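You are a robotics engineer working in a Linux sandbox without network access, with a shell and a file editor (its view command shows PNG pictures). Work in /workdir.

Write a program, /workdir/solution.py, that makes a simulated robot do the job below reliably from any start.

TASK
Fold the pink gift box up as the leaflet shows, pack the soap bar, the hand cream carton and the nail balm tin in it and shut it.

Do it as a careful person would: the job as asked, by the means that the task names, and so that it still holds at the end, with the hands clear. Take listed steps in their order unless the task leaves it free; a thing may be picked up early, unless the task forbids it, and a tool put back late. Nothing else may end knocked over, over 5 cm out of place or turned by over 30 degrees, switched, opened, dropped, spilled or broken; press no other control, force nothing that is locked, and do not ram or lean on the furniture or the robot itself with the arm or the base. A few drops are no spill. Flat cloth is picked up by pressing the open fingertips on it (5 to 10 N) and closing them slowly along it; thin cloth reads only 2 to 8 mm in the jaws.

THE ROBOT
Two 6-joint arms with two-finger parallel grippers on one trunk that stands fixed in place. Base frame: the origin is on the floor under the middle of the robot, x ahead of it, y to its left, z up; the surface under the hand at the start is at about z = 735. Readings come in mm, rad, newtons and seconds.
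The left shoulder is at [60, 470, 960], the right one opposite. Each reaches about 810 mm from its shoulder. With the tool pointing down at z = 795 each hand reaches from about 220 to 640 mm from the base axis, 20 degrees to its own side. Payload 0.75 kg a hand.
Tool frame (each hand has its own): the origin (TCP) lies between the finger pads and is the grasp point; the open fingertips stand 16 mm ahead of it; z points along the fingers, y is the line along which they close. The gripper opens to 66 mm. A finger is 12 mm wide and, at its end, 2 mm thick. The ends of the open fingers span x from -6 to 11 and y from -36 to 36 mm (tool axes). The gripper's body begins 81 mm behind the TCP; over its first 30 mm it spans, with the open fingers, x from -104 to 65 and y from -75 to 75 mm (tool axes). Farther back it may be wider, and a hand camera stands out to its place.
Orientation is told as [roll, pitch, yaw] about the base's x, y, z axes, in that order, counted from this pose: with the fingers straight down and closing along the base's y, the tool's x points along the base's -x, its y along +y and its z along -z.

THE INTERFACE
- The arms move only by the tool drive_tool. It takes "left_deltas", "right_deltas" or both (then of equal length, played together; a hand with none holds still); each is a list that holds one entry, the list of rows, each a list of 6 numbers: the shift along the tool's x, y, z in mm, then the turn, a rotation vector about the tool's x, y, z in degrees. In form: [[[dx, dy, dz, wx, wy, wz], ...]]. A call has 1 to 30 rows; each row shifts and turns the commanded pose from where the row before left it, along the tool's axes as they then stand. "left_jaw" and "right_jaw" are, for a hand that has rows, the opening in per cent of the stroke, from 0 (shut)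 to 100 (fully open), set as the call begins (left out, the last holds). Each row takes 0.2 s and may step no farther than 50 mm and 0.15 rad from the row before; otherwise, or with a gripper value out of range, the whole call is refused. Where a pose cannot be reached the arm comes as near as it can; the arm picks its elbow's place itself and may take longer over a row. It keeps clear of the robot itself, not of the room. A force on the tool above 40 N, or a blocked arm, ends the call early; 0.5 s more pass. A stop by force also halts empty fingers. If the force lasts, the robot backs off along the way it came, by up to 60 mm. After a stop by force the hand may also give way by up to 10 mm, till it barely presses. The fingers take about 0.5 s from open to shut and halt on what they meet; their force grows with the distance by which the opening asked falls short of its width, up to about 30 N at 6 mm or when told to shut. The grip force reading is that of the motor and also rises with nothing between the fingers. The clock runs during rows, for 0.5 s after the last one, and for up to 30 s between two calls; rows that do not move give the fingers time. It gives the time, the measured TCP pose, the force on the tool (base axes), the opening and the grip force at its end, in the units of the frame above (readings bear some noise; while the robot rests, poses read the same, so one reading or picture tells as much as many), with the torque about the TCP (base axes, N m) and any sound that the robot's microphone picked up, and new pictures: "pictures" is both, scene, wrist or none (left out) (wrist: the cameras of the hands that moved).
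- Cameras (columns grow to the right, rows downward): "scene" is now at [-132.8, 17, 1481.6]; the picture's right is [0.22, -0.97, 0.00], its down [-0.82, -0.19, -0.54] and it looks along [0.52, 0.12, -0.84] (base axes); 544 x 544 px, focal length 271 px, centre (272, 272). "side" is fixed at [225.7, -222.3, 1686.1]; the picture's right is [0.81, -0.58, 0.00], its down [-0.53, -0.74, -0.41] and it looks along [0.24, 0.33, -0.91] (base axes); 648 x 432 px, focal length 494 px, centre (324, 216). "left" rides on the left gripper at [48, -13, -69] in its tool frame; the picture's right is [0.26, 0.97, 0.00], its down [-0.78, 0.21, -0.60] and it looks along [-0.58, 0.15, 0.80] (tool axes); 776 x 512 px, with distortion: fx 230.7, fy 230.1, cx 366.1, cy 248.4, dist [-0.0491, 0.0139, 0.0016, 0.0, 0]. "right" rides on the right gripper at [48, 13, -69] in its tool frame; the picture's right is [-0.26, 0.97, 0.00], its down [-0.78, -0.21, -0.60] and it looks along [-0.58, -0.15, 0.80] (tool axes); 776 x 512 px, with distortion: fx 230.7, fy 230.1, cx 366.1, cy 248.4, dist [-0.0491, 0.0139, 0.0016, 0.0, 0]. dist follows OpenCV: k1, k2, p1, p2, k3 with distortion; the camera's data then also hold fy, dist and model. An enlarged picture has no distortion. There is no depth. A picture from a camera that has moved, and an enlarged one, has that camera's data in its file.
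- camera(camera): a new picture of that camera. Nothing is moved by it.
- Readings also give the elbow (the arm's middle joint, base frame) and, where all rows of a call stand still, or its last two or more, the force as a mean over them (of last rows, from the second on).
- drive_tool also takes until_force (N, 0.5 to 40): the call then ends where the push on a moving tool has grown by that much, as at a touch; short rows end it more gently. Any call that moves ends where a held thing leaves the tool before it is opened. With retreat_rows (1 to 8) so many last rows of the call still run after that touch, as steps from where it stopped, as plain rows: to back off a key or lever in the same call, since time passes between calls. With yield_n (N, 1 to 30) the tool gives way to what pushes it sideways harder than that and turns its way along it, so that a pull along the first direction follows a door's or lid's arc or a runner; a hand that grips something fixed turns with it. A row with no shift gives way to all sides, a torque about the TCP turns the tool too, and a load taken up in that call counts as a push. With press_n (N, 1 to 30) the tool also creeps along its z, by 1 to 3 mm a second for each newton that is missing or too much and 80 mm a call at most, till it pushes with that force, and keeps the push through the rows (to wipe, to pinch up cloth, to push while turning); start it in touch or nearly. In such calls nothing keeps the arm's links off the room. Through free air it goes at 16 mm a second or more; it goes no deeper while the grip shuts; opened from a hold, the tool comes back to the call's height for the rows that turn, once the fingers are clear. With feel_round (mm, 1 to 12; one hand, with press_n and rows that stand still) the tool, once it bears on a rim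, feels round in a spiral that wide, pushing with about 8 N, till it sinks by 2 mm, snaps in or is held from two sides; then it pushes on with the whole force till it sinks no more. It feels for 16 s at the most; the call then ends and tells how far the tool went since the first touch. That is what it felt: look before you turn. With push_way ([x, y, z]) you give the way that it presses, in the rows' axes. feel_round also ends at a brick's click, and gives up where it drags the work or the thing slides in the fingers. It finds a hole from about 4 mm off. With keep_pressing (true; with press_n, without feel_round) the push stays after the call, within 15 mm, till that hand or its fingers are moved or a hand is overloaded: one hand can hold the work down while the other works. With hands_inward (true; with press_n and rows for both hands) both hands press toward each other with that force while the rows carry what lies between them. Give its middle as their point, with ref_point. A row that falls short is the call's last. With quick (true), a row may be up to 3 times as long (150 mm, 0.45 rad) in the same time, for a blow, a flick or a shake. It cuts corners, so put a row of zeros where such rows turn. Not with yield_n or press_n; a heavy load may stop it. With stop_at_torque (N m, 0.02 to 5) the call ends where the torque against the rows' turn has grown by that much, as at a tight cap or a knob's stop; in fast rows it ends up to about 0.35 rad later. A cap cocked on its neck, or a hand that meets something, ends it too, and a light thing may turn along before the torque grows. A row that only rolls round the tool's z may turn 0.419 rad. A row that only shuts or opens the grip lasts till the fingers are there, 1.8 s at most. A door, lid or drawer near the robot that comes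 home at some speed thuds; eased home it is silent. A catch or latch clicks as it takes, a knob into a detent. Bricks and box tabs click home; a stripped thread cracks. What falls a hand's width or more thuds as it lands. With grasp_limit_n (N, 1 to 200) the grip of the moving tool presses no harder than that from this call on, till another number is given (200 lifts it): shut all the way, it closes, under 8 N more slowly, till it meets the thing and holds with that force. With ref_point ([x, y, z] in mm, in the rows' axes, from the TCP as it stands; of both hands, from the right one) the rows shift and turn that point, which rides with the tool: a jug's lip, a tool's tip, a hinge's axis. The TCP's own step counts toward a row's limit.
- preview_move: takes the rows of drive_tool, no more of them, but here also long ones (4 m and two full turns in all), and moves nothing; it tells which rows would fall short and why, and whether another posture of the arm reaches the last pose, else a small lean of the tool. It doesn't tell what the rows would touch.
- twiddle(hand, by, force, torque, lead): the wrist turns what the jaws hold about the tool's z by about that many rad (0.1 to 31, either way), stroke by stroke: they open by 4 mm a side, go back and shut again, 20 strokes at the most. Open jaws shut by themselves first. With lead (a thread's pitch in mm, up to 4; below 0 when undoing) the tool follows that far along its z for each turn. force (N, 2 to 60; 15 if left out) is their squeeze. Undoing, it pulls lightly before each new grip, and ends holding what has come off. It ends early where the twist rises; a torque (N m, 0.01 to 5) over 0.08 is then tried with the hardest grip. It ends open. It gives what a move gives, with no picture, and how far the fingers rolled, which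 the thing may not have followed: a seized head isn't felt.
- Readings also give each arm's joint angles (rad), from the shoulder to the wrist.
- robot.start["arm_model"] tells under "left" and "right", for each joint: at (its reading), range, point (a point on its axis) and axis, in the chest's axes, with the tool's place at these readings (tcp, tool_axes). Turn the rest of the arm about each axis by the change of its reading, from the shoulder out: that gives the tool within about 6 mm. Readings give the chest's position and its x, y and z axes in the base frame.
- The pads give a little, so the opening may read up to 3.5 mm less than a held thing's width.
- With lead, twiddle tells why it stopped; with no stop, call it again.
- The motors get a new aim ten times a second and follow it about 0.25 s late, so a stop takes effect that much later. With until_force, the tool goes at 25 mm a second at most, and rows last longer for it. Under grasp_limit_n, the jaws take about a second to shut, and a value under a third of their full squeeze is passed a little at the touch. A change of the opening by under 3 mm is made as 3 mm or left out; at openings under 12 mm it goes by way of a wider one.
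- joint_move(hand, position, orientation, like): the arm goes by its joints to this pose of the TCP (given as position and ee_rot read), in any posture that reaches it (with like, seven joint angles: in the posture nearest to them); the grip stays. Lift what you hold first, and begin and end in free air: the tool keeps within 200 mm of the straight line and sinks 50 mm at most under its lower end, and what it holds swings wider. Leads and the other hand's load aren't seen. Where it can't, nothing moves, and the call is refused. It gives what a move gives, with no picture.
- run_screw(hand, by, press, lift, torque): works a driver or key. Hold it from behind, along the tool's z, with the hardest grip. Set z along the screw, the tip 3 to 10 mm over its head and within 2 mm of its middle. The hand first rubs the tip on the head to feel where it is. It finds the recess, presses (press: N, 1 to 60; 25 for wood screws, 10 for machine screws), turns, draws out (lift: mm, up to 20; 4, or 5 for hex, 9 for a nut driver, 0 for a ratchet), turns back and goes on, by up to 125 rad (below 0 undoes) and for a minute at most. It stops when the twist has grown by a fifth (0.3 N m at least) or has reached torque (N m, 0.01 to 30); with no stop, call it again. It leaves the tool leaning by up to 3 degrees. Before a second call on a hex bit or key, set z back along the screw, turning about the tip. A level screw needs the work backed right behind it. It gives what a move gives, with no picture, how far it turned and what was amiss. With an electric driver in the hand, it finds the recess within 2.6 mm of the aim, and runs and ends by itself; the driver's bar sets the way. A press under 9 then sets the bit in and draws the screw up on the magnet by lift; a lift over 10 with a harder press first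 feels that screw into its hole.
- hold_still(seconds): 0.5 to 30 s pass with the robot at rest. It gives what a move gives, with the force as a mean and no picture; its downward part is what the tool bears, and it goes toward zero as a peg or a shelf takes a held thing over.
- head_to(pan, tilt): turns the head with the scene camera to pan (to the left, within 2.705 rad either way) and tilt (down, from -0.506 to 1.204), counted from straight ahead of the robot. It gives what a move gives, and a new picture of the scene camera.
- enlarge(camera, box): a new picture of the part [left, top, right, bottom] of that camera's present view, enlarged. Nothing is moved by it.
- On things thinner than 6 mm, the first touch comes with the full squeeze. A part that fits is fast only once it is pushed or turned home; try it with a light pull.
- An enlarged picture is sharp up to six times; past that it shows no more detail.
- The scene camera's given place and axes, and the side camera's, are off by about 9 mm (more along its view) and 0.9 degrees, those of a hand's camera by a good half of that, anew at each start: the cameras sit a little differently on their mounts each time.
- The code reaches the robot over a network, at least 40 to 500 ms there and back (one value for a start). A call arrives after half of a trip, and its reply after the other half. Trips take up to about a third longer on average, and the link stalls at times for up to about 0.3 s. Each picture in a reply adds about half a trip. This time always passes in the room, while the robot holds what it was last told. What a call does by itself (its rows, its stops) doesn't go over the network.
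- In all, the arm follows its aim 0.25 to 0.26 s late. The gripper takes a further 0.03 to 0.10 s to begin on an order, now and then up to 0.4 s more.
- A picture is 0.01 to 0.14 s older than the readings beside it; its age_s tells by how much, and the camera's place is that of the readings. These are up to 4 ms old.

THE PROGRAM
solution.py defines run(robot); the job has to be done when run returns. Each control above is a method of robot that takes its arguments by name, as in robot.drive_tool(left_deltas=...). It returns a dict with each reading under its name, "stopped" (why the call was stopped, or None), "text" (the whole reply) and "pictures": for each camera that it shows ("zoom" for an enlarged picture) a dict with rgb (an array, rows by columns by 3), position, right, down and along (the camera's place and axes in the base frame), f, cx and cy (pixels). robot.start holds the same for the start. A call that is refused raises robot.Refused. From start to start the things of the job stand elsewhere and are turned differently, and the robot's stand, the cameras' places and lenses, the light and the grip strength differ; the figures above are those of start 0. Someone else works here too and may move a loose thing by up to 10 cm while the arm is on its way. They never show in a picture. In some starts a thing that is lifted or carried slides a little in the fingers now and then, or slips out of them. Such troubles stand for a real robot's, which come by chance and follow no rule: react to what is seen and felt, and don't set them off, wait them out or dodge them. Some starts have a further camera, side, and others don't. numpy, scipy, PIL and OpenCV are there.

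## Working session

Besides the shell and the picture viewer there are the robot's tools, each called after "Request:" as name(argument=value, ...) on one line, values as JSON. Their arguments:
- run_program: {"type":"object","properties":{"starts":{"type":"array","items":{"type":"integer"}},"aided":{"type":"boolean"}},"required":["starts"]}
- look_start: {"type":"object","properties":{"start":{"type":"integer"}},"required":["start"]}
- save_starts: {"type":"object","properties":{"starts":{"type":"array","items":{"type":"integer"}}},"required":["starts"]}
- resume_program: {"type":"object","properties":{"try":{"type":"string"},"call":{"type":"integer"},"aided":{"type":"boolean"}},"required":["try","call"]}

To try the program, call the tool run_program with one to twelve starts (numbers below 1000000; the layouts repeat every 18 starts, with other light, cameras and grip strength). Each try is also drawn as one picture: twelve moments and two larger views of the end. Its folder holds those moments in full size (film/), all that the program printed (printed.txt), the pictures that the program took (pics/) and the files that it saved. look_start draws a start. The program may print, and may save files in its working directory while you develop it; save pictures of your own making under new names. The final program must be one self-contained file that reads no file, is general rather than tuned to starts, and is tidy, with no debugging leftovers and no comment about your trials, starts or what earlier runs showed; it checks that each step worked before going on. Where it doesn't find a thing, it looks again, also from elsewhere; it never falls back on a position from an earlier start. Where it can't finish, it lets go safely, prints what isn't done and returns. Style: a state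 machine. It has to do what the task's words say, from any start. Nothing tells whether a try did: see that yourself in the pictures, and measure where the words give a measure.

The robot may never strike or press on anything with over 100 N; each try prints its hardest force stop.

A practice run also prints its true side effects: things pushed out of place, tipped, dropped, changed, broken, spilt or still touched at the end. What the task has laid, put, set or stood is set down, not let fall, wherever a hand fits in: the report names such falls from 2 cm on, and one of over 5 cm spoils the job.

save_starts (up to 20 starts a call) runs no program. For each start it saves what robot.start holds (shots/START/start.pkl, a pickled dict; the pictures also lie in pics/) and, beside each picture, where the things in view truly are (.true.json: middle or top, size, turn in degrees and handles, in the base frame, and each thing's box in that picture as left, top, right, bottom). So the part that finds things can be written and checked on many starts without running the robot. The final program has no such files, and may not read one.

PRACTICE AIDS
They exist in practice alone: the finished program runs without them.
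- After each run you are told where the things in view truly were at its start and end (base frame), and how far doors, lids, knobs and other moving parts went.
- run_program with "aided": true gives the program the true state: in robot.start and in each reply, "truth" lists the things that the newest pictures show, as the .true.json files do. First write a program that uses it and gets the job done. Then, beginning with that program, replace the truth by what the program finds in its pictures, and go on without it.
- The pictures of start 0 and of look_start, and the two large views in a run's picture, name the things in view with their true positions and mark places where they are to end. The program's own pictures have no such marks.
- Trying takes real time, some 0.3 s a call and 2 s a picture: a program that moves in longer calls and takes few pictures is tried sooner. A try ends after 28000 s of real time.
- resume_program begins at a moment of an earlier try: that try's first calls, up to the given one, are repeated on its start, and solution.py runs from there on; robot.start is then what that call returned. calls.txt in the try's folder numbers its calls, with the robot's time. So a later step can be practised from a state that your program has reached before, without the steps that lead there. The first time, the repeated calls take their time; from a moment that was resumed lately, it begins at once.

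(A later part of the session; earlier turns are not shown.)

```bash
cd /workdir && cat src/a_base.py src/b_arm.py src/c_motion.py
```

```text
import re

import cv2
import numpy as np
from scipy.ndimage import map_coordinates
from scipy.optimize import least_squares
from scipy.spatial import ConvexHull
from scipy.spatial.distance import cdist
from scipy.spatial.transform import Rotation

TABLE = 735.0
SIDES = ("left", "right")
UP = np.array([0.0, 0.0, 1.0])
TOOL_DOWN = np.diag([-1.0, 1.0, -1.0])


class Trouble(Exception):
    """A step could not be done."""


def vec(*values):
    return np.array(values, float)


def unit(v):
    return np.asarray(v, float) / np.linalg.norm(v, axis=-1, keepdims=True)


def cross(a, b):
    return vec(a[1] * b[2] - a[2] * b[1], a[2] * b[0] - a[0] * b[2], a[0] * b[1] - a[1] * b[0])


def rot(w):
    return cv2.Rodrigues(np.array(w, float))[0]


def rotvec(R):
    s = 0.5 * vec(R[2, 1] - R[1, 2], R[0, 2] - R[2, 0], R[1, 0] - R[0, 1])
    sine, cosine = np.linalg.norm(s), 0.5 * (np.trace(R) - 1)
    if cosine < -0.9:
        return Rotation.from_matrix(R).as_rotvec()
    return s if sine < 1e-9 else s / sine * np.arctan2(sine, cosine)


def turn(axis, degrees):
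    return rot(unit(axis) * np.radians(degrees))


def sind(degrees):
    return np.sin(np.radians(degrees))


def cosd(degrees):
    return np.cos(np.radians(degrees))


def axes_of(z, y):
    """Tool axes with the fingers along z that close as nearly as can be along y."""
    z = unit(z)
    y = unit(y - z * (y @ z))
    return np.c_[cross(y, z), y, z]


def pointing(azimuth, lean=90):
    """The direction that leans from straight down toward an azimuth."""
    return vec(cosd(azimuth) * sind(lean), sind(azimuth) * sind(lean), -cosd(lean))


def bearing_of(v):
    return np.degrees(np.arctan2(v[1], v[0]))


class Pose:
    """A rigid placement: position p in mm and rotation R."""

    def __init__(self, p=(0, 0, 0), R=None):
        self.p = np.array(p, float)
        self.R = np.eye(3) if R is None else np.array(R, float)

    def __matmul__(self, other):
        return Pose(self.p + self.R @ other.p, self.R @ other.R)

    def __call__(self, points):
        return np.asarray(points, float) @ self.R.T + self.p

    def inv(self):
        return Pose(-self.R.T @ self.p, self.R.T)

    def shifted(self, shift):
        return Pose(self.p + shift, self.R)

    def nudged(self, twist):
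        return Pose(self.p + twist[:3], rot(twist[3:]) @ self.R)

    def twist_to(self, other):
        return np.r_[other.p - self.p, rotvec(other.R @ self.R.T)]


def pivot(point, axis, degrees):
    """The turn about an axis through a point."""
    R = turn(axis, degrees)
    return Pose(point - R @ point, R)


class View:
    """A picture with its lens and its place (axes: right, down, along)."""

    def __init__(self, picture, pose=None):
        self.rgb = picture["rgb"]
        self.size = self.rgb.shape[1::-1]
        self.focal = vec(picture["f"], picture.get("fy", picture["f"]))
        self.centre = vec(picture["cx"], picture["cy"])
        self.dist = picture.get("dist")
        axes = np.c_[picture["right"], picture["down"], picture["along"]]
        self.pose = pose or Pose(picture["position"], Rotation.from_matrix(axes).as_matrix())
        smooth = cv2.GaussianBlur(self.rgb.astype(np.float32), (0, 0), 0.8)
        self.smooth = smooth
        self.light = smooth.mean(2)
        self.pink = (smooth[..., 0] + smooth[..., 2] - 2 * smooth[..., 1]) / (3 * self.light + 30)

    def project(self, points, pose=None):
        pose = pose or self.pose
        local = (np.asarray(points, float) - pose.p) @ pose.R
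        xy = local[..., :2] / np.maximum(local[..., 2:], 1.0)
        if self.dist is not None:
            k1, k2, p1, p2, _ = self.dist
            x, y = xy[..., 0], xy[..., 1]
            r2 = x * x + y * y
            gain = 1 + k1 * r2 + k2 * r2 * r2
            xy = np.stack([x * gain + 2 * p1 * x * y + p2 * (r2 + 2 * x * x),
                           y * gain + 2 * p2 * x * y + p1 * (r2 + 2 * y * y)], -1)
        return xy * self.focal + self.centre

    def shows(self, points, pose=None, margin=2):
        pose = pose or self.pose
        local = (np.asarray(points, float) - pose.p) @ pose.R
        uv = self.project(points, pose)
        ahead = np.linalg.norm(local, axis=-1) < 2.6 * local[..., 2]
        return ahead & (uv > margin).all(-1) & (uv < np.array(self.size) - margin).all(-1)

    @staticmethod
    def sample(image, uv):
        return map_coordinates(image, [uv[..., 1] - 0.5, uv[..., 0] - 0.5], order=1, mode="nearest")


# ---------------------------------------------------------------- arms

TIP = vec(3.5, 0, 16)
WRIST = vec(0, 0, -100)
FULL_GAP = 66.0
JOINTS = [0, 1, 3, 4, 5, 6]
STIFFNESS = vec(250, 250, 230, 50, 120, 30) * 1000.0
FRICTION_LAG = vec(2.9, 13, 7, 2.5, 3.5, 2.3) / 1000.0
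SHOULDER_FRICTION = 10.0
ERROR_SPREAD = np.r_[[0.03] * 6, [8.0] * 3, [0.006] * 3, [0.004] * 4, [0.6] * 3, [0.005] * 3]


class Arm:
    """Kinematics of one arm, the errors of its readings and the friction lag of its joints."""

    def __init__(self, side, start):
        model = start["arm_model"][side]
        chest = Pose(start["chest position"], np.array(start["chest axes"]).T)
        self.side = side
        self.sign = 1 if side == "left" else -1
        self.zero = np.array(model["at"])[JOINTS]
        self.limits = np.array(model["range"])[JOINTS]
        self.pivots = chest(np.array(model["point"])[JOINTS])
        self.axes = unit(np.array(model["axis"])[JOINTS] @ chest.R.T)
        self.tool = chest @ Pose(model["tcp"], Rotation.from_matrix(np.array(model["tool_axes"]).T).as_matrix())
        self.errors = np.zeros(len(ERROR_SPREAD))
        self.mount = None
        self.droop = np.zeros(6)
        self.jaw = FULL_GAP
        self.read(start)
        self.rebase(self.reading)

    def read(self, reply):
        self.q = np.array(reply[self.side + "_joint angles"])[JOINTS]
        R = Rotation.from_euler("xyz", reply[self.side + "_ee_rot"]).as_matrix() @ TOOL_DOWN
        self.reading = Pose(reply[self.side + "_position"], R)
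        self.gap = reply[self.side + "_finger_gap"]
        self.force = np.array(reply[self.side + "_wrist_force"])

    def rebase(self, aim):
        """Takes note of the pose from which the next rows count."""
        self.aim = aim
        self.q_goal = self.q.copy()
        self.heading = np.zeros(6)
        self.push = np.zeros(3)

    def frames(self, q):
        R, t = np.eye(3), np.zeros(3)
        pivots, axes = np.empty((6, 3)), np.empty((6, 3))
        for i in range(6):
            pivots[i], axes[i] = R @ self.pivots[i] + t, R @ self.axes[i]
            step = rot(self.axes[i] * (q[i] - self.zero[i]))
            t = t + R @ (self.pivots[i] - step @ self.pivots[i])
            R = R @ step
        return Pose(t, R) @ self.tool, pivots, axes

    def jacobian(self, q):
        pose, pivots, axes = self.frames(q)
        return pose, np.vstack([np.cross(axes, pose.p - pivots).T, axes.T])

    def true_pose(self, q=None, errors=None):
        """Where the tool is at these joint readings, after offsets, sag and the stand's shift."""
        q = self.q if q is None else q
        errors = self.errors if errors is None else errors
        pose, pivots, axes = self.frames(q)
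        weight_at = pivots[5] * 0.9 + 0.1 * pose.p
        levers = np.cross(weight_at - pivots[1:5], -UP)
        sag = (levers * axes[1:5]).sum(1) / vec(150, 150, 50, 50)
        pose = self.frames(q + errors[:6] + np.r_[0, errors[12:16] * sag, 0])[0]
        stand = rot(errors[9:12])
        return Pose(self.pivots[1] + errors[6:9] + stand @ (pose.p - self.pivots[1]), stand @ pose.R)

    def camera_pose(self, q=None, errors=None):
        errors = self.errors if errors is None else errors
        return self.true_pose(q, errors) @ self.mount.nudged(errors[16:])

    def solve(self, goal, q, true=True):
        """Joint readings for a pose, and by how many mm they miss it."""
        weights = vec(1, 1, 1, 200, 200, 200)
        q = np.array(q, float)
        for _ in range(40):
            pose, J = self.jacobian(q)
            miss = (self.true_pose(q) if true else pose).twist_to(goal) * weights
            if np.abs(miss).max() < 0.03:
                break
            J = J * weights[:, None]
            step = np.linalg.solve(J.T @ J + 4 * np.eye(6), J.T @ miss)
            q = np.clip(q + step * min(1, 0.4 / np.abs(step).max()), self.limits[:, 0], self.limits[:, 1])
        return q, np.linalg.norm(miss)

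    def postures(self, p, R):
        """Closed form for many true poses: readings for both bends of the wrist, the wrist's distance, the elbow."""
        upper, fore = self.pivots[2] - self.pivots[1], self.pivots[4] - self.pivots[2]
        a, b = np.linalg.norm(upper), np.linalg.norm(fore)
        bearing0, upper0, fore0 = np.arctan2(upper[1], upper[0]), np.arcsin(upper[2] / a), np.arcsin(fore[2] / b)
        stand = rot(self.errors[9:12])
        R = stand.T @ R
        d = (p - self.pivots[1] - self.errors[6:9]) @ stand - np.linalg.norm(self.tool.p - self.pivots[4]) * R[..., 2]
        span = np.linalg.norm(d, axis=-1)
        bearing, rise = np.arctan2(d[..., 1], d[..., 0]), np.arcsin(d[..., 2] / span)
        upper = rise + np.arccos(np.clip((a * a + span ** 2 - b * b) / (2 * a * span), -1, 1))
        fore = rise - np.arccos(np.clip((b * b + span ** 2 - a * a) / (2 * b * span), -1, 1))

        def forearm(bearing, rise):
            ahead = np.stack([np.cos(bearing) * np.cos(rise), np.sin(bearing) * np.cos(rise), np.sin(rise)], -1)
            left = np.stack([-np.sin(bearing), np.cos(bearing), 0 * bearing], -1)
            return np.stack([ahead, left, np.cross(ahead, left)], -2)
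        straight = forearm(bearing0, fore0) @ self.frames(np.r_[self.zero[:3], 0, 0, 0])[0].R
        M = forearm(bearing, fore) @ R @ straight.T
        q = np.stack([self.zero[0] - self.sign * (bearing - bearing0), self.zero[1] - (upper - upper0),
                      self.zero[2] - (fore - upper) + (fore0 - upper0),
                      -self.sign * np.arctan2(M[..., 1, 0], -M[..., 2, 0]), np.arccos(np.clip(M[..., 0, 0], -1, 1)),
                      -self.sign * np.arctan2(M[..., 0, 1], M[..., 0, 2])], -1)
        q = np.stack([q, q * vec(1, 1, 1, 1, -1, 1) + vec(0, 0, 0, np.pi, 0, np.pi)]) - self.errors[:6]
        elbow = self.pivots[1] + a * forearm(bearing, upper)[..., 0, :]
        return (q + np.pi) % (2 * np.pi) - np.pi, span, elbow

    def aims(self, path, pushes):
        """Poses to command, which lead the path by the friction lag and press with the given forces."""
        aims = []
        for q, push in zip(path, pushes):
            moving = np.abs(q - self.q_goal) > 0.0008
            self.heading = np.where(moving, np.sign(q - self.q_goal), self.heading)
            self.q_goal = np.where(moving, q, self.q_goal)
            pose, J = self.jacobian(q)
            lag = FRICTION_LAG * vec(1, 0.034 * np.linalg.norm((pose(WRIST) - self.pivots[1])[:2]) / 13, 1, 1, 1, 1)
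            if push[2] < -9 and self.heading[1] * J[2, 1] > 0:
                push = push - SHOULDER_FRICTION * UP
            torque = J[:3].T @ push + J[3:].T @ cross(pose.R @ TIP, push)
            aims.append(self.frames(q + self.heading * lag + torque / STIFFNESS)[0].nudged(self.droop))
        self.q_goal, self.push = np.array(path[-1]), np.array(pushes[-1], float)
        return aims

    def learn_droop(self, gain):
        """After a free move: takes up a share of what the tool still misses."""
        miss = self.frames(self.q)[0].twist_to(self.frames(self.q_goal)[0])
        if np.linalg.norm(miss[:3]) < 20:
            self.droop += gain * miss * vec(1, 1, 1, 0.5, 0.5, 0.5)


# ---------------------------------------------------------------- motion

JOINT_PACE = vec(1.6, 1.6, 1.3, 0.8, 0.8, 0.8)


def tool_pose(point, R, at=TIP):
    """The tool pose that puts the tool's point `at` on `point`."""
    return Pose(np.asarray(point, float) - R @ at, R)


class Motion:
    """Turns paths of true tool poses into the robot's rows."""

    def __init__(self, robot):
        self.robot = robot
        self.arms = {side: Arm(side, robot.start) for side in SIDES}
        self.reply = robot.start

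    def note(self, reply):
        self.reply = reply
        for arm in self.arms.values():
            arm.read(reply)
        return reply

    def line(self, arm, poses, speed, q=None):
        """Joint readings along straight pieces through the poses, `speed` mm a row at the fingertips."""
        q = arm.q_goal if q is None else q
        here, path = arm.true_pose(q), []
        for goal in poses:
            start, end, w = here(TIP), goal(TIP), rotvec(goal.R @ here.R.T)
            count = int(max(1, np.ceil(np.linalg.norm(end - start) / speed), np.ceil(np.linalg.norm(w) * 200 / max(speed, 10))))
            for share in np.arange(1, count + 1) / count:
                q, miss = arm.solve(tool_pose(start + (end - start) * share, rot(w * share) @ here.R), q)
                if miss > 3:
                    raise Trouble(f"the {arm.side} hand can't reach {np.round(end)}")
                path.append(q)
            here = goal
        return path

    def play(self, paths, pushes=None, jaws=None, rest=1, free=False, **options):
        """Runs joint paths of one or both arms together; pushes are forces in N, one or one a row."""
        pushes, jaws = pushes or {}, jaws or {}
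        paths = {**{arm: [] for arm in jaws}, **paths}
        count = max(1, max(map(len, paths.values())), *(len(np.atleast_2d(p)) for p in pushes.values())) + rest
        aims = {}
        for arm, path in paths.items():
            path = list(path) + [path[-1] if len(path) else arm.q_goal] * (count - len(path))
            push = np.atleast_2d(pushes.get(arm, arm.push))
            aims[arm] = arm.aims(path, np.vstack([push, np.repeat(push[-1:], count - len(push), 0)]))
        for arm, gap in jaws.items():
            options[arm.side + "_jaw"] = float(np.clip(100 * gap / FULL_GAP, 0, 100))
        done = 0
        while done < count:
            rows, marks = self.rows({arm: aims[arm][done:] for arm in paths})
            reply = self.note(self.robot.drive_tool(**rows, **options))
            if reply["stopped"] or "out of reach" in reply["text"]:
                if "left the tool" not in (reply["stopped"] or ""):
                    for arm in paths:
                        arm.rebase(arm.reading)
                    return False
                row = re.search(r"row (\d+)", reply["stopped"])
                marks = [0] + marks[:int(row.group(1)) - 1] if row else marks
                for arm in paths:
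                    arm.aim = arm.reading
            done += marks[-1]
        for arm in paths:
            if free and not arm.push.any():
                arm.learn_droop(0.5)
        return True

    @staticmethod
    def rows(aims):
        """One call's rows toward the aims, and how many aims are reached after each row."""
        rows, marks, done = {arm: [] for arm in aims}, [], 0
        while len(marks) < 30 and done < min(map(len, aims.values())):
            steps = {arm: arm.aim.twist_to(aims[arm][done]) for arm in aims}
            parts = 1 + int(max(max(np.linalg.norm(s[:3]) / 48, np.linalg.norm(s[3:]) / 0.145) for s in steps.values()))
            for arm, step in steps.items():
                back = arm.aim.R.T
                rows[arm].append((np.r_[back @ step[:3], np.degrees(back @ step[3:])] / parts).tolist())
                arm.aim = arm.aim.nudged(step / parts)
            done += parts == 1
            marks.append(done)
        return {arm.side + "_deltas": [rows[arm]] for arm in aims}, marks

    def move(self, arm, *poses, speed=20, push=None, jaw=None, rest=1, free=False, **options):
        path = self.line(arm, poses, speed)
        if free and path and speed > 8:
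            last = path[-2] if len(path) > 1 else arm.q_goal
            path[-1:] = [last + (path[-1] - last) * share for share in (0.55, 0.85, 1.0)]
        return self.play({arm: path}, None if push is None else {arm: push}, None if jaw is None else {arm: jaw},
                         rest, free, **options)

    def swing(self, goals, jaws=None):
        """Moves by the joints, which passes the wrist's awkward postures smoothly."""
        paths = {}
        for arm, q in goals.items():
            count = int(np.abs((q - arm.q_goal) * JOINT_PACE).max() / 0.075) + 3
            shares = 0.5 - 0.5 * np.cos(np.pi * np.arange(1, count + 1) / count)
            paths[arm] = [arm.q_goal + (q - arm.q_goal) * share for share in shares]
        return self.play(paths, {arm: np.zeros(3) for arm in goals}, jaws, free=True)

    def settle(self, arm, goal, within=1.2, tries=4):
        """Corrects a free hand until its fingertips read close to the goal."""
        q = arm.solve(goal, arm.q)[0]
        for _ in range(tries):
            if np.linalg.norm(arm.true_pose()(TIP) - goal(TIP)) < within:
                break
            arm.q_goal = arm.q.copy()
            self.play({arm: [(q + arm.q) / 2, q]}, free=True)
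        return np.linalg.norm(arm.true_pose()(TIP) - goal(TIP))

    def posture(self, arm, goal):
        """Joint readings for a pose with the elbow up and the wrist bent down, or None."""
        reach = goal(vec(0, 0, -200)) - arm.pivots[1]
        q = vec(0, 0.4, 1.6, 0, 1.0, 0)
        q[0] = -arm.sign * np.arctan2(reach[1], reach[0])
        roll = rotvec(arm.frames(q)[0].R.T @ rot(self.lean(arm.frames(q)[0].R[:, 2], goal.R[:, 2])).T @ goal.R)[2]
        q[5] = np.clip(roll * (arm.frames(q)[2][5] @ arm.frames(q)[0].R[:, 2]), -3.0, 3.0)
        q, miss = arm.solve(goal, q)
        return q if miss < 0.5 else None

    @staticmethod
    def lean(a, b):
        axis = cross(a, b)
        return axis / max(np.linalg.norm(axis), 1e-9) * np.arccos(np.clip(a @ b, -1, 1))
```

```bash
cd /workdir && cat src/d_finger.py src/e_box.py src/f_plan.py
```

```text
# ---------------------------------------------------------------- fingers in the hand cameras

def finger_corners(finger, gap=FULL_GAP, length=34.0):
    """Corners of the last `length` mm of a finger (+1 or -1) in the tool frame, the tip's four first."""
    tip = [(x, y, 0) for y in (-0.42, 1.29) for x in (-1.37, 8.33)]
    flare = [(-0.35, 0.095), (0.24, 0.095), (-0.377, 0.43), (0.206, 0.43)]
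    root = [(x + dx * length, y + dy * length, -length) for (x, y, _), (dx, dy) in zip(tip, flare)]
    return (np.array(tip + root) + (0, gap / 2, 16)) * (1, finger, 1)


def steepest(profile, offsets):
    """Per row: the height and the interpolated place of the profile's peak."""
    best = profile.argmax(1)
    rows, k = np.arange(len(best)), np.clip(best, 1, profile.shape[1] - 2)
    before, peak, after = profile[rows, k - 1], profile[rows, k], profile[rows, k + 1]
    fine = np.clip(0.5 * (before - after) / np.minimum(before - 2 * peak + after, -1e-9), -1, 1)
    return np.where(best == k, peak, 0), offsets[k] + fine * (offsets[1] - offsets[0])


def find_mount(picture, sign):
    """The hand camera's pose in the tool frame, from the outline of the open fingers."""
    along = unit(vec(-0.5778, 0.153 * sign, 0.8017))
    right = unit(cross(cross(along, vec(0.256 * sign, 0.9667, 0)), along))
    nominal = Pose((47.5, -12.6 * sign, -69.4), np.c_[right, cross(along, right), along])
    view, x = View(picture, nominal), np.zeros(6)
    for radius in (36, 24, 12, 6, 3, 3):
        pose, points, normals = nominal.nudged(x), [], []
        for corners in (finger_corners(1), finger_corners(-1)):
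            uv = view.project(corners, pose)
            hull = ConvexHull(uv).vertices
            for a, b in zip(hull, np.roll(hull, -1)):
                length = np.linalg.norm(uv[b] - uv[a])
                if min(a, b) < 4 and length > 5:
                    for share in np.linspace(2 / length, 1 - 2 / length, int(min(12, length / 2.5))):
                        points.append(corners[a] + (corners[b] - corners[a]) * share)
                        normals.append((uv[b] - uv[a])[::-1] * (1, -1) / length)
        points, normals = np.array(points), np.array(normals)
        offsets = np.arange(-radius - 3, radius + 3.1, 0.5)
        uv = view.project(points, pose)
        light = view.sample(view.light, uv[:, None] + offsets[:, None] * normals[:, None])
        rise, shift = steepest((light[:, 8:-4] - light[:, 4:-8]) * (light[:, :-12] < 100), offsets[6:-6])
        seen = rise > 20
        edges = uv + shift[:, None] * normals

        def misfit(x):
            across = ((view.project(points, nominal.nudged(x)) - edges) * normals).sum(1)
            return np.r_[across[seen], x[:3] / 10, x[3:] / 0.015]
        fit = least_squares(misfit, x, loss="soft_l1" if radius > 6 else "cauchy", f_scale=max(0.5, radius / 8),
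                            x_scale=[1, 1, 1, 0.005, 0.005, 0.005])
        x = fit.x
    return nominal.nudged(x), (np.abs(fit.fun[:-6]) < 0.7).sum() / len(points)


# ---------------------------------------------------------------- the blank
# Box frame: origin on the table under the floor's middle, x to the right, y toward the lid.

CARD = 1.5
HALF_X, HALF_Y, HEIGHT = 86.0, 59.5, 52.0


def both_halves(half):
    return half + [(-x, y) for x, y in reversed(half)]


def make_panels():
    """name: (parent, a point of the hinge, the hinge's axis, outline in the flat blank)."""
    panels = {
        "floor": (None, (0, 59.5), (-1, 0), both_halves([(86, -59.5), (86, 59.5)])),
        "front": ("floor", (0, -59.5), (-1, 0), both_halves([(86, -111.5), (86, -59.5)])),
        "rim": ("front", (0, -111.5), (-1, 0), both_halves([(84.4, -116.2), (84.4, -111.5)])),
        "inner": ("rim", (0, -116.2), (-1, 0), both_halves([(31, -167.1), (33, -169.2), (63, -169.2), (65, -167.1),
                                                             (82, -167.1), (84.4, -116.2)])),
        "back": ("floor", (0, 59.5), (1, 0), both_halves([(86, 59.5), (86, 111.5)])),
        "lid": ("back", (0, 111.5), (1, 0), both_halves([(82.6, 111.5), (82.6, 224)])),
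        "flap": ("lid", (0, 224), (1, 0), both_halves([(78.5, 224), (66.6, 269.3)])),
    }
    for side, s in (("left", -1), ("right", 1)):
        def mirrored(outline, sy=1):
            return [(s * x, sy * y) for x, y in outline][::s * sy]
        ear = [(88, 57.2), (137.2, 57.2), (137.3, 96.2), (127.3, 116.4), (88, 116.4)]
        wing = [(82.6, 117.2), (92.5, 119.9), (100.4, 125.2), (107.6, 132.9), (115.9, 144.4), (127.6, 167.3),
                (127.6, 203), (82.6, 220.5)]
        wall = [(86, -57.2), (138.5, -57.2), (138.5, 57.2), (86, 57.2)]
        panels[side] = ("floor", (s * 86, 0), (0, -s), mirrored(wall))
        panels[side + " front ear"] = (side, (0, -57.2), (-1, 0), mirrored(ear, -1))
        panels[side + " back ear"] = (side, (0, 57.2), (1, 0), mirrored(ear))
        panels[side + " wing"] = ("lid", (s * 82.6, 0), (0, -s), mirrored(wing))
    return panels


PANELS = make_panels()
OUTLINE = np.array(both_halves([
    (31, -167.1), (33, -169.2), (63, -169.2), (65, -167.1), (82, -167.1), (84.4, -116.6), (88, -116.4),
    (127.3, -116.4), (137.3, -96.2), (137.2, -57), (138.5, -57), (138.5, 57), (137.2, 57), (137.3, 96.2),
    (127.3, 116.4), (88, 116.4), (82.6, 117.2), (92.5, 119.9), (100.4, 125.2), (107.6, 132.9), (115.9, 144.4),
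    (127.6, 167.3), (127.6, 203), (82.6, 220.5), (78.5, 224), (66.6, 269.3)]))


def outline_samples(polygon, step=4.0):
    """Points along a counter-clockwise polygon, clear of its corners, with the edges' directions."""
    points, directions = [], []
    for a, b in zip(polygon, np.roll(polygon, -1, 0)):
        length = np.linalg.norm(b - a)
        if length > 8:
            for share in np.linspace(2.5 / length, 1 - 2.5 / length, max(2, int(length / step))):
                points.append(a + (b - a) * share)
                directions.append((b - a) / length)
    return np.array(points), np.array(directions)


def box_pose(x, y, yaw):
    return Pose((x, y, TABLE), turn(UP, yaw))


def panel_points(outline):
    """Points on a panel: close together along its rim, wider apart inside."""
    outline = np.array(outline, float)
    rim = [a + (b - a) * share for a, b in zip(outline, np.roll(outline, -1, 0))
           for share in np.arange(0, 1, 4 / max(4, np.linalg.norm(b - a)))]
    (x0, y0), (x1, y1) = outline.min(0), outline.max(0)
    inside = [(x, y) for x in np.arange(x0 + 5, x1, 9) for y in np.arange(y0 + 5, y1, 9)
              if cv2.pointPolygonTest(outline.astype(np.float32), (x, y), True) > 2]
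    return np.c_[rim + inside, np.zeros(len(rim + inside))]


PANEL_POINTS = {name: panel_points(panel[3]) for name, panel in PANELS.items()}


class Carton:
    """The box: its place and the angle of each crease, from 0 (flat) to 90 degrees (folded)."""

    def __init__(self, pose, angles=None):
        self.pose = pose
        self.angles = dict(angles or dict.fromkeys(PANELS, 0.0))

    def bent(self, changes):
        return Carton(self.pose, {**self.angles, **changes})

    def frame(self, name):
        """Takes a panel's points of the flat blank to where they are now."""
        if name is None:
            return self.pose @ Pose(UP * CARD / 2)
        parent, point, axis, _ = PANELS[name]
        return self.frame(parent) @ pivot(vec(*point, 0), vec(*axis, 0), self.angles[name])

    def swing(self, name, degrees):
        """The motion of a panel whose crease turns by so much."""
        parent, point, axis, _ = PANELS[name]
        frame = self.frame(parent)
        return pivot(frame(vec(*point, 0)), frame.R @ vec(*axis, 0), degrees)

    def points(self, names=PANELS):
        return np.vstack([self.frame(name)(PANEL_POINTS[name]) for name in names] + [np.empty((0, 3))])


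def fit_flat(view, box, radii):
    """The camera's pose from the flat blank's outline: pose, weight matrix, number of edge points met."""
    flat, directions = outline_samples(OUTLINE)
    points = box(np.c_[flat, np.full(len(flat), CARD)])
    onward = points + np.c_[directions, np.zeros(len(flat))] @ box.R.T
    x = np.zeros(6)
    for radius in radii:
        pose = view.pose.nudged(x)
        uv = view.project(points, pose)
        normals = unit(view.project(onward, pose) - uv + 1e-9)[:, ::-1] * (-1, 1)
        offsets = np.arange(-radius - 4, radius + 4.1, 0.5)
        lines = uv[:, None] + offsets[:, None] * normals[:, None]
        pink, light = view.sample(view.pink, lines), view.sample(view.light, lines)
        drop = (pink[:, 4:-12] + pink[:, 6:-10] - pink[:, 10:-6] - pink[:, 12:-4]) / 2
        drop[(light[:, 16:] < 80) | (light[:, :-16] < 80)] = 0
        strength, shift = steepest(drop, offsets[8:-8])
        seen = (strength > 0.025) & view.shows(points, pose, radius + 4)
        edges = uv + shift[:, None] * normals

        def misfit(x):
            across = ((view.project(points[seen], view.pose.nudged(x)) - edges[seen]) * normals[seen]).sum(1)
            return np.r_[across, x[:3] / 30, x[3:] / 0.1]
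        fit = least_squares(misfit, x, loss="soft_l1" if radius > 6 else "cauchy", f_scale=max(0.5, radius / 8),
                            x_scale=[1, 1, 1, 0.005, 0.005, 0.005])
        x = fit.x
    spread = 0.25 * np.linalg.inv(fit.jac.T @ fit.jac) + np.diag([0.3] * 3 + [0.001] * 3) ** 2
    return view.pose.nudged(x), np.linalg.cholesky(np.linalg.inv(spread)).T, int((np.abs(fit.fun[:-6]) < 1).sum())


# ---------------------------------------------------------------- clearance and the choice of postures

class Solid:
    """A convex body."""

    def __init__(self, corners):
        self.corners = np.array(corners, float)
        self.planes = np.unique(ConvexHull(self.corners).equations.round(5), axis=0)

    def distance(self, points):
        return (points @ self.planes[:, :3].T + self.planes[:, 3]).max(-1).min(initial=FAR)

    def edge_points(self, step):
        on = np.abs(self.corners @ self.planes[:, :3].T + self.planes[:, 3]) < 0.02
        return np.vstack([np.linspace(a, b, 2 + int(np.linalg.norm(b - a) / step))
                          for i, a in enumerate(self.corners) for j, b in enumerate(self.corners[:i])
                          if (on[i] & on[j]).sum() > 1])


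def block(xs, ys, zs):
    return Solid([(x, y, z) for x in xs for y in ys for z in zs])


FAR = 60.0
FINGER = Solid(np.vstack([finger_corners(1, 0, 65), finger_corners(1, 0, 65)[4:] - (0, 0, 32)]))
BODY = [block((-32, 32), (-76, 76), (-125, -80)), block((-38, 38), (-38, 38), (-235, -80)),
        block((25, 66), (-30, 30), (-105, -62)), block((-118, -30), (-33, 33), (-142, -88))]
BODY_POINTS = np.vstack([part.edge_points(16) for part in BODY])
FINGER_POINTS = FINGER.edge_points(10)
DECK, DECK_FRONT = 843.0, 190.0
PLATFORM = block((-400, DECK_FRONT), (-620, 620), (TABLE - 50, DECK))
FOREARM = 38.0
BALLS = np.array([(3, 1, 6, 12), (3, 4, -16, 18), (0, 10, -44, 26), (3, -1, 6, 12), (3, -4, -16, 18), (0, -10, -44, 26),
                  (0, 52, -100, 34), (0, -52, -100, 34), (0, 0, -100, 44), (45, 0, -84, 35), (-55, 0, -115, 38),
                  (-92, 0, -115, 38), (0, 0, -150, 44), (0, 0, -200, 44)], float)
RADII = np.r_[BALLS[:, 3], [FOREARM] * 6]


def balls(p, R, gap, elbow):
    """The middles of the balls that cover a hand and its forearm, for one pose or for many."""
    spread = np.sign(BALLS[:, 1]) * (np.arange(len(BALLS)) < 6) * np.asarray(gap, float)[..., None] / 2
    hand = p[..., None, :] + (BALLS[:, :3] + spread[..., None] * vec(0, 1, 0)) @ R.swapaxes(-1, -2)
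    wrist = hand[..., -1:, :]
    return np.concatenate([hand, wrist + (elbow[..., None, :] - wrist) * np.linspace(1 / 6, 1, 6)[:, None]], -2)


def apart(many, one):
    """The room between each of many sets of balls and all of some others."""
    one = one.reshape(-1, len(RADII), 3)
    gaps = cdist(many.reshape(-1, 3), one.reshape(-1, 3)) - np.tile(RADII, len(one))
    return (gaps.min(1).reshape(len(many), -1, len(RADII)) - RADII).min((1, 2))


def hand_points(gap):
    finger = FINGER_POINTS + (0, gap / 2, 0)
    return np.vstack([finger, finger * (1, -1, 1), BODY_POINTS])


def hand_distance(pose, gap, points, fingers=True):
    """How far points are from the hand's body and, if asked, from its fingers."""
    local = (points - pose.p) @ pose.R
    local[:, 1] = np.abs(local[:, 1])
    local = local[(np.abs(local - (-25, 0, -110)) < (125, 105, 155)).all(1)]
    distance = min(part.distance(local) for part in BODY)
    return min(distance, FINGER.distance(local - (0, gap / 2, 0))) if fingers else distance


def crowding(room):
    return np.where(room < 8, np.inf, (np.maximum(0, 40 - room) / 16) ** 2)


class Stage:
    """A moment of a planned move: the box as it is then and the panels that the fingers may touch."""

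    def __init__(self, carton, touch=()):
        self.shunned = self.everything = np.empty((0, 3))
        if carton:
            self.shunned = carton.points([name for name in PANELS if name not in touch])
            self.everything = np.vstack([self.shunned, carton.points(touch)])


class Plan:
    """One way to do a move: an arm with one pose and one gap of the jaws for each stage."""

    def __init__(self, arm, poses, gaps, cost=0.0, **details):
        self.arm, self.poses, self.effort = arm, poses, cost
        self.gaps = np.broadcast_to(gaps, len(poses))
        self.path = self.bulk = self.cost = self.room = None
        self.__dict__.update(details)


class Planner(Motion):
    """Picks postures that reach well and keep clear, and travels between them."""

    def __init__(self, robot):
        super().__init__(robot)
        self.carton = None
        self.fixtures = [PLATFORM]

    def other(self, arm):
        return self.arms["right" if arm.side == "left" else "left"]

    def clearance(self, pose, gap, forearm, stage):
        """The least spare room in mm; the fingers may come closer to the box and the table than the rest."""
        points = pose(hand_points(gap))
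        return min(points[-len(BODY_POINTS):, 2].min() - TABLE - 6,
                   min(fixture.distance(points) for fixture in self.fixtures) - 6,
                   min(fixture.distance(forearm) for fixture in self.fixtures) - FOREARM + 5,
                   hand_distance(pose, gap, stage.shunned) * 2 - 2,
                   hand_distance(pose, gap, stage.everything, False) - 4,
                   cdist(forearm, stage.everything[::6]).min(initial=2 * FAR) - FOREARM)

    def bulk(self, arm, q=None, gap=None):
        pose, pivots, _ = arm.frames((arm.q if q is None else q) + arm.errors[:6])
        return balls(pose.p, pose.R, arm.gap if gap is None else gap, pivots[2])

    def rank(self, plans):
        """Gives each plan its joint path and adds the cost of stretching and of a straight wrist; best first."""
        ranked = []
        for arm in self.arms.values():
            own = [plan for plan in plans if plan.arm is arm]
            if not own:
                continue
            p = np.array([[pose.p for pose in plan.poses] for plan in own])
            R = np.array([[pose.R for pose in plan.poses] for plan in own])
            q, span, elbow = arm.postures(p, R)
            bulks = balls(p, R, np.array([plan.gaps for plan in own]), elbow)
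            q = np.unwrap(q, axis=2)
            spare = np.minimum(q - arm.limits[:, 0], arm.limits[:, 1] - q).min((2, 3))
            bend = np.abs(q[..., 4]).min(2)
            twist = np.abs(np.diff(q[..., 3], axis=2)).sum(2)
            cost = (np.maximum(0, span.max(1) - 540) / 25) ** 2 + (np.maximum(0, 0.65 - bend) / 0.2) ** 2 \
                + 0.6 * twist + 0.25 * np.abs(q[..., 3]).max(2) ** 2 + 0.5 * (q[..., 0, 4] < 0) + np.maximum(0, 0.4 - spare) * 4
            cost[(spare < 0.1) | (bend < 0.22) | (span.max(1) > 594)] = np.inf
            for plan, paths, bulk, costs in zip(own, q.swapaxes(0, 1), bulks, cost.T):
                if np.isfinite(costs.min()):
                    plan.path, plan.bulk, plan.cost = paths[costs.argmin()], bulk, plan.effort + costs.min()
                    ranked.append(plan)
        return sorted(ranked, key=lambda plan: plan.cost)

    def fits(self, plan, stages):
        """Whether a plan keeps clear of the box and the furniture; a tight one costs more."""
        if plan.room is None:
            plan.room = FAR
            for i in np.argsort(-np.abs(np.arange(len(stages)) - len(stages) / 2.1)):
                plan.room = min(plan.room, self.clearance(plan.poses[i], plan.gaps[i], plan.bulk[i, -7:], stages[i]))
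                if plan.room < 0:
                    return False
            plan.cost += (max(0, 14 - plan.room) / 7) ** 2
        return plan.room >= 0

    def best(self, plans, stages, other=None, count=1):
        """The best few plans that keep clear of everything, the other hand's bulk included."""
        plans, found = self.rank(plans), []
        if other is not None and plans:
            for plan, cost in zip(plans, crowding(apart(np.array([plan.bulk for plan in plans]), other))):
                plan.cost += cost
        for plan in sorted(plans, key=lambda plan: plan.cost):
            if plan.cost >= (found[count - 1].cost if len(found) >= count else np.inf):
                break
            if self.fits(plan, stages):
                found = sorted(found + [plan], key=lambda plan: plan.cost)
        return found[:count]

    def choose(self, plans, stages, what, other=None):
        found = self.best(plans, stages, other)
        if not found:
            raise Trouble(f"no hand can get at {what}")
        return found[0]

    def pair(self, works, holds, stages):
        """The best plan of work together with a plan for the other hand to hold the box meanwhile."""
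        best = (np.inf, None, None)
        for arm in self.arms.values():
            own = [hold for hold in holds if hold.arm is not arm]
            if not own:
                continue
            bulks = np.array([hold.bulk[-1] for hold in own])
            for work in (work for work in works if work.arm is arm):
                if work.cost >= best[0]:
                    break
                extra = work.cost + crowding(apart(bulks, work.bulk))
                costs = extra + 0.5 * np.array([hold.cost for hold in own])
                for i in np.argsort(costs):
                    if costs[i] >= best[0]:
                        break
                    if self.fits(own[i], stages) and extra[i] + 0.5 * own[i].cost < best[0]:
                        best = (extra[i] + 0.5 * own[i].cost, work, own[i])
        return best

    def travel(self, arm, q, gap=None, load=0.0):
        """Goes to a posture by the joints, as high as it takes; `load` is how far a held thing stands out."""
        stage, other, widest = Stage(self.carton), self.bulk(self.other(arm)), max(arm.gap, gap or 0)

        def room(q):
            pose = arm.true_pose(q)
            tip = pose(TIP)
            bulk = self.bulk(arm, q, widest)
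            spare = min(self.clearance(pose, widest, bulk[-7:], stage), apart(bulk[None], other)[0] - 5, tip[2] - TABLE - 8)
            if load:
                spare = min(spare, cdist([tip], stage.shunned).min() - load, min(f.distance(tip[None]) for f in self.fixtures) - load)
            return spare

        def raised(q, height):
            return q - vec(0, height / max(300, np.linalg.norm(arm.frames(q)[0].p - arm.pivots[1])), 0, 0, 0, 0)
        start, best = arm.q_goal, (-np.inf, None)
        wanted = min(25, room(start) - 1, room(q) - 1)
        for first, last in ((0, 0), (40, 40), (0, 90), (90, 0), (90, 90), (160, 60), (60, 160), (160, 160), (250, 250)):
            corners = [start, raised(start, first), raised(q, last), q]
            path = np.vstack([np.linspace(a, b, 2 + int(np.abs((b - a) * JOINT_PACE).max() / 0.08))[1:]
                              for a, b in zip(corners, corners[1:]) if (a != b).any()] + [q])
            best = max(best, (min(map(room, path)), path), key=lambda way: way[0])
            if best[0] >= wanted:
                break
        if best[0] < min(wanted, 0) - 3:
            raise Trouble(f"the {arm.side} hand finds no free way")
        return self.glide(arm, best[1], gap)

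    def glide(self, arm, path, gap=None):
        """Follows a joint path, starting and ending gently."""
        path = np.vstack([arm.q_goal, path])
        way = np.r_[0, np.cumsum(np.abs(np.diff(path, axis=0) * JOINT_PACE).max(1) + 1e-9)]
        count = int(way[-1] / 0.085) + 3
        marks = way[-1] * (0.5 - 0.5 * np.cos(np.pi * np.arange(1, count + 1) / count))
        rows = np.stack([np.interp(marks, way, joint) for joint in path.T], 1)
        return self.play({arm: rows}, {arm: np.zeros(3)}, None if gap is None else {arm: gap}, free=True)

    def park(self, arm):
        """Takes a hand out of the way and out of the pictures."""
        q = self.posture(arm, Pose((330, arm.sign * 420, 1000), TOOL_DOWN))
        q[5] = np.clip(arm.q_goal[5], -1.5, 1.5)
        if np.abs(q - arm.q_goal)[:3].max() > 0.1:
            self.travel(arm, q)
```

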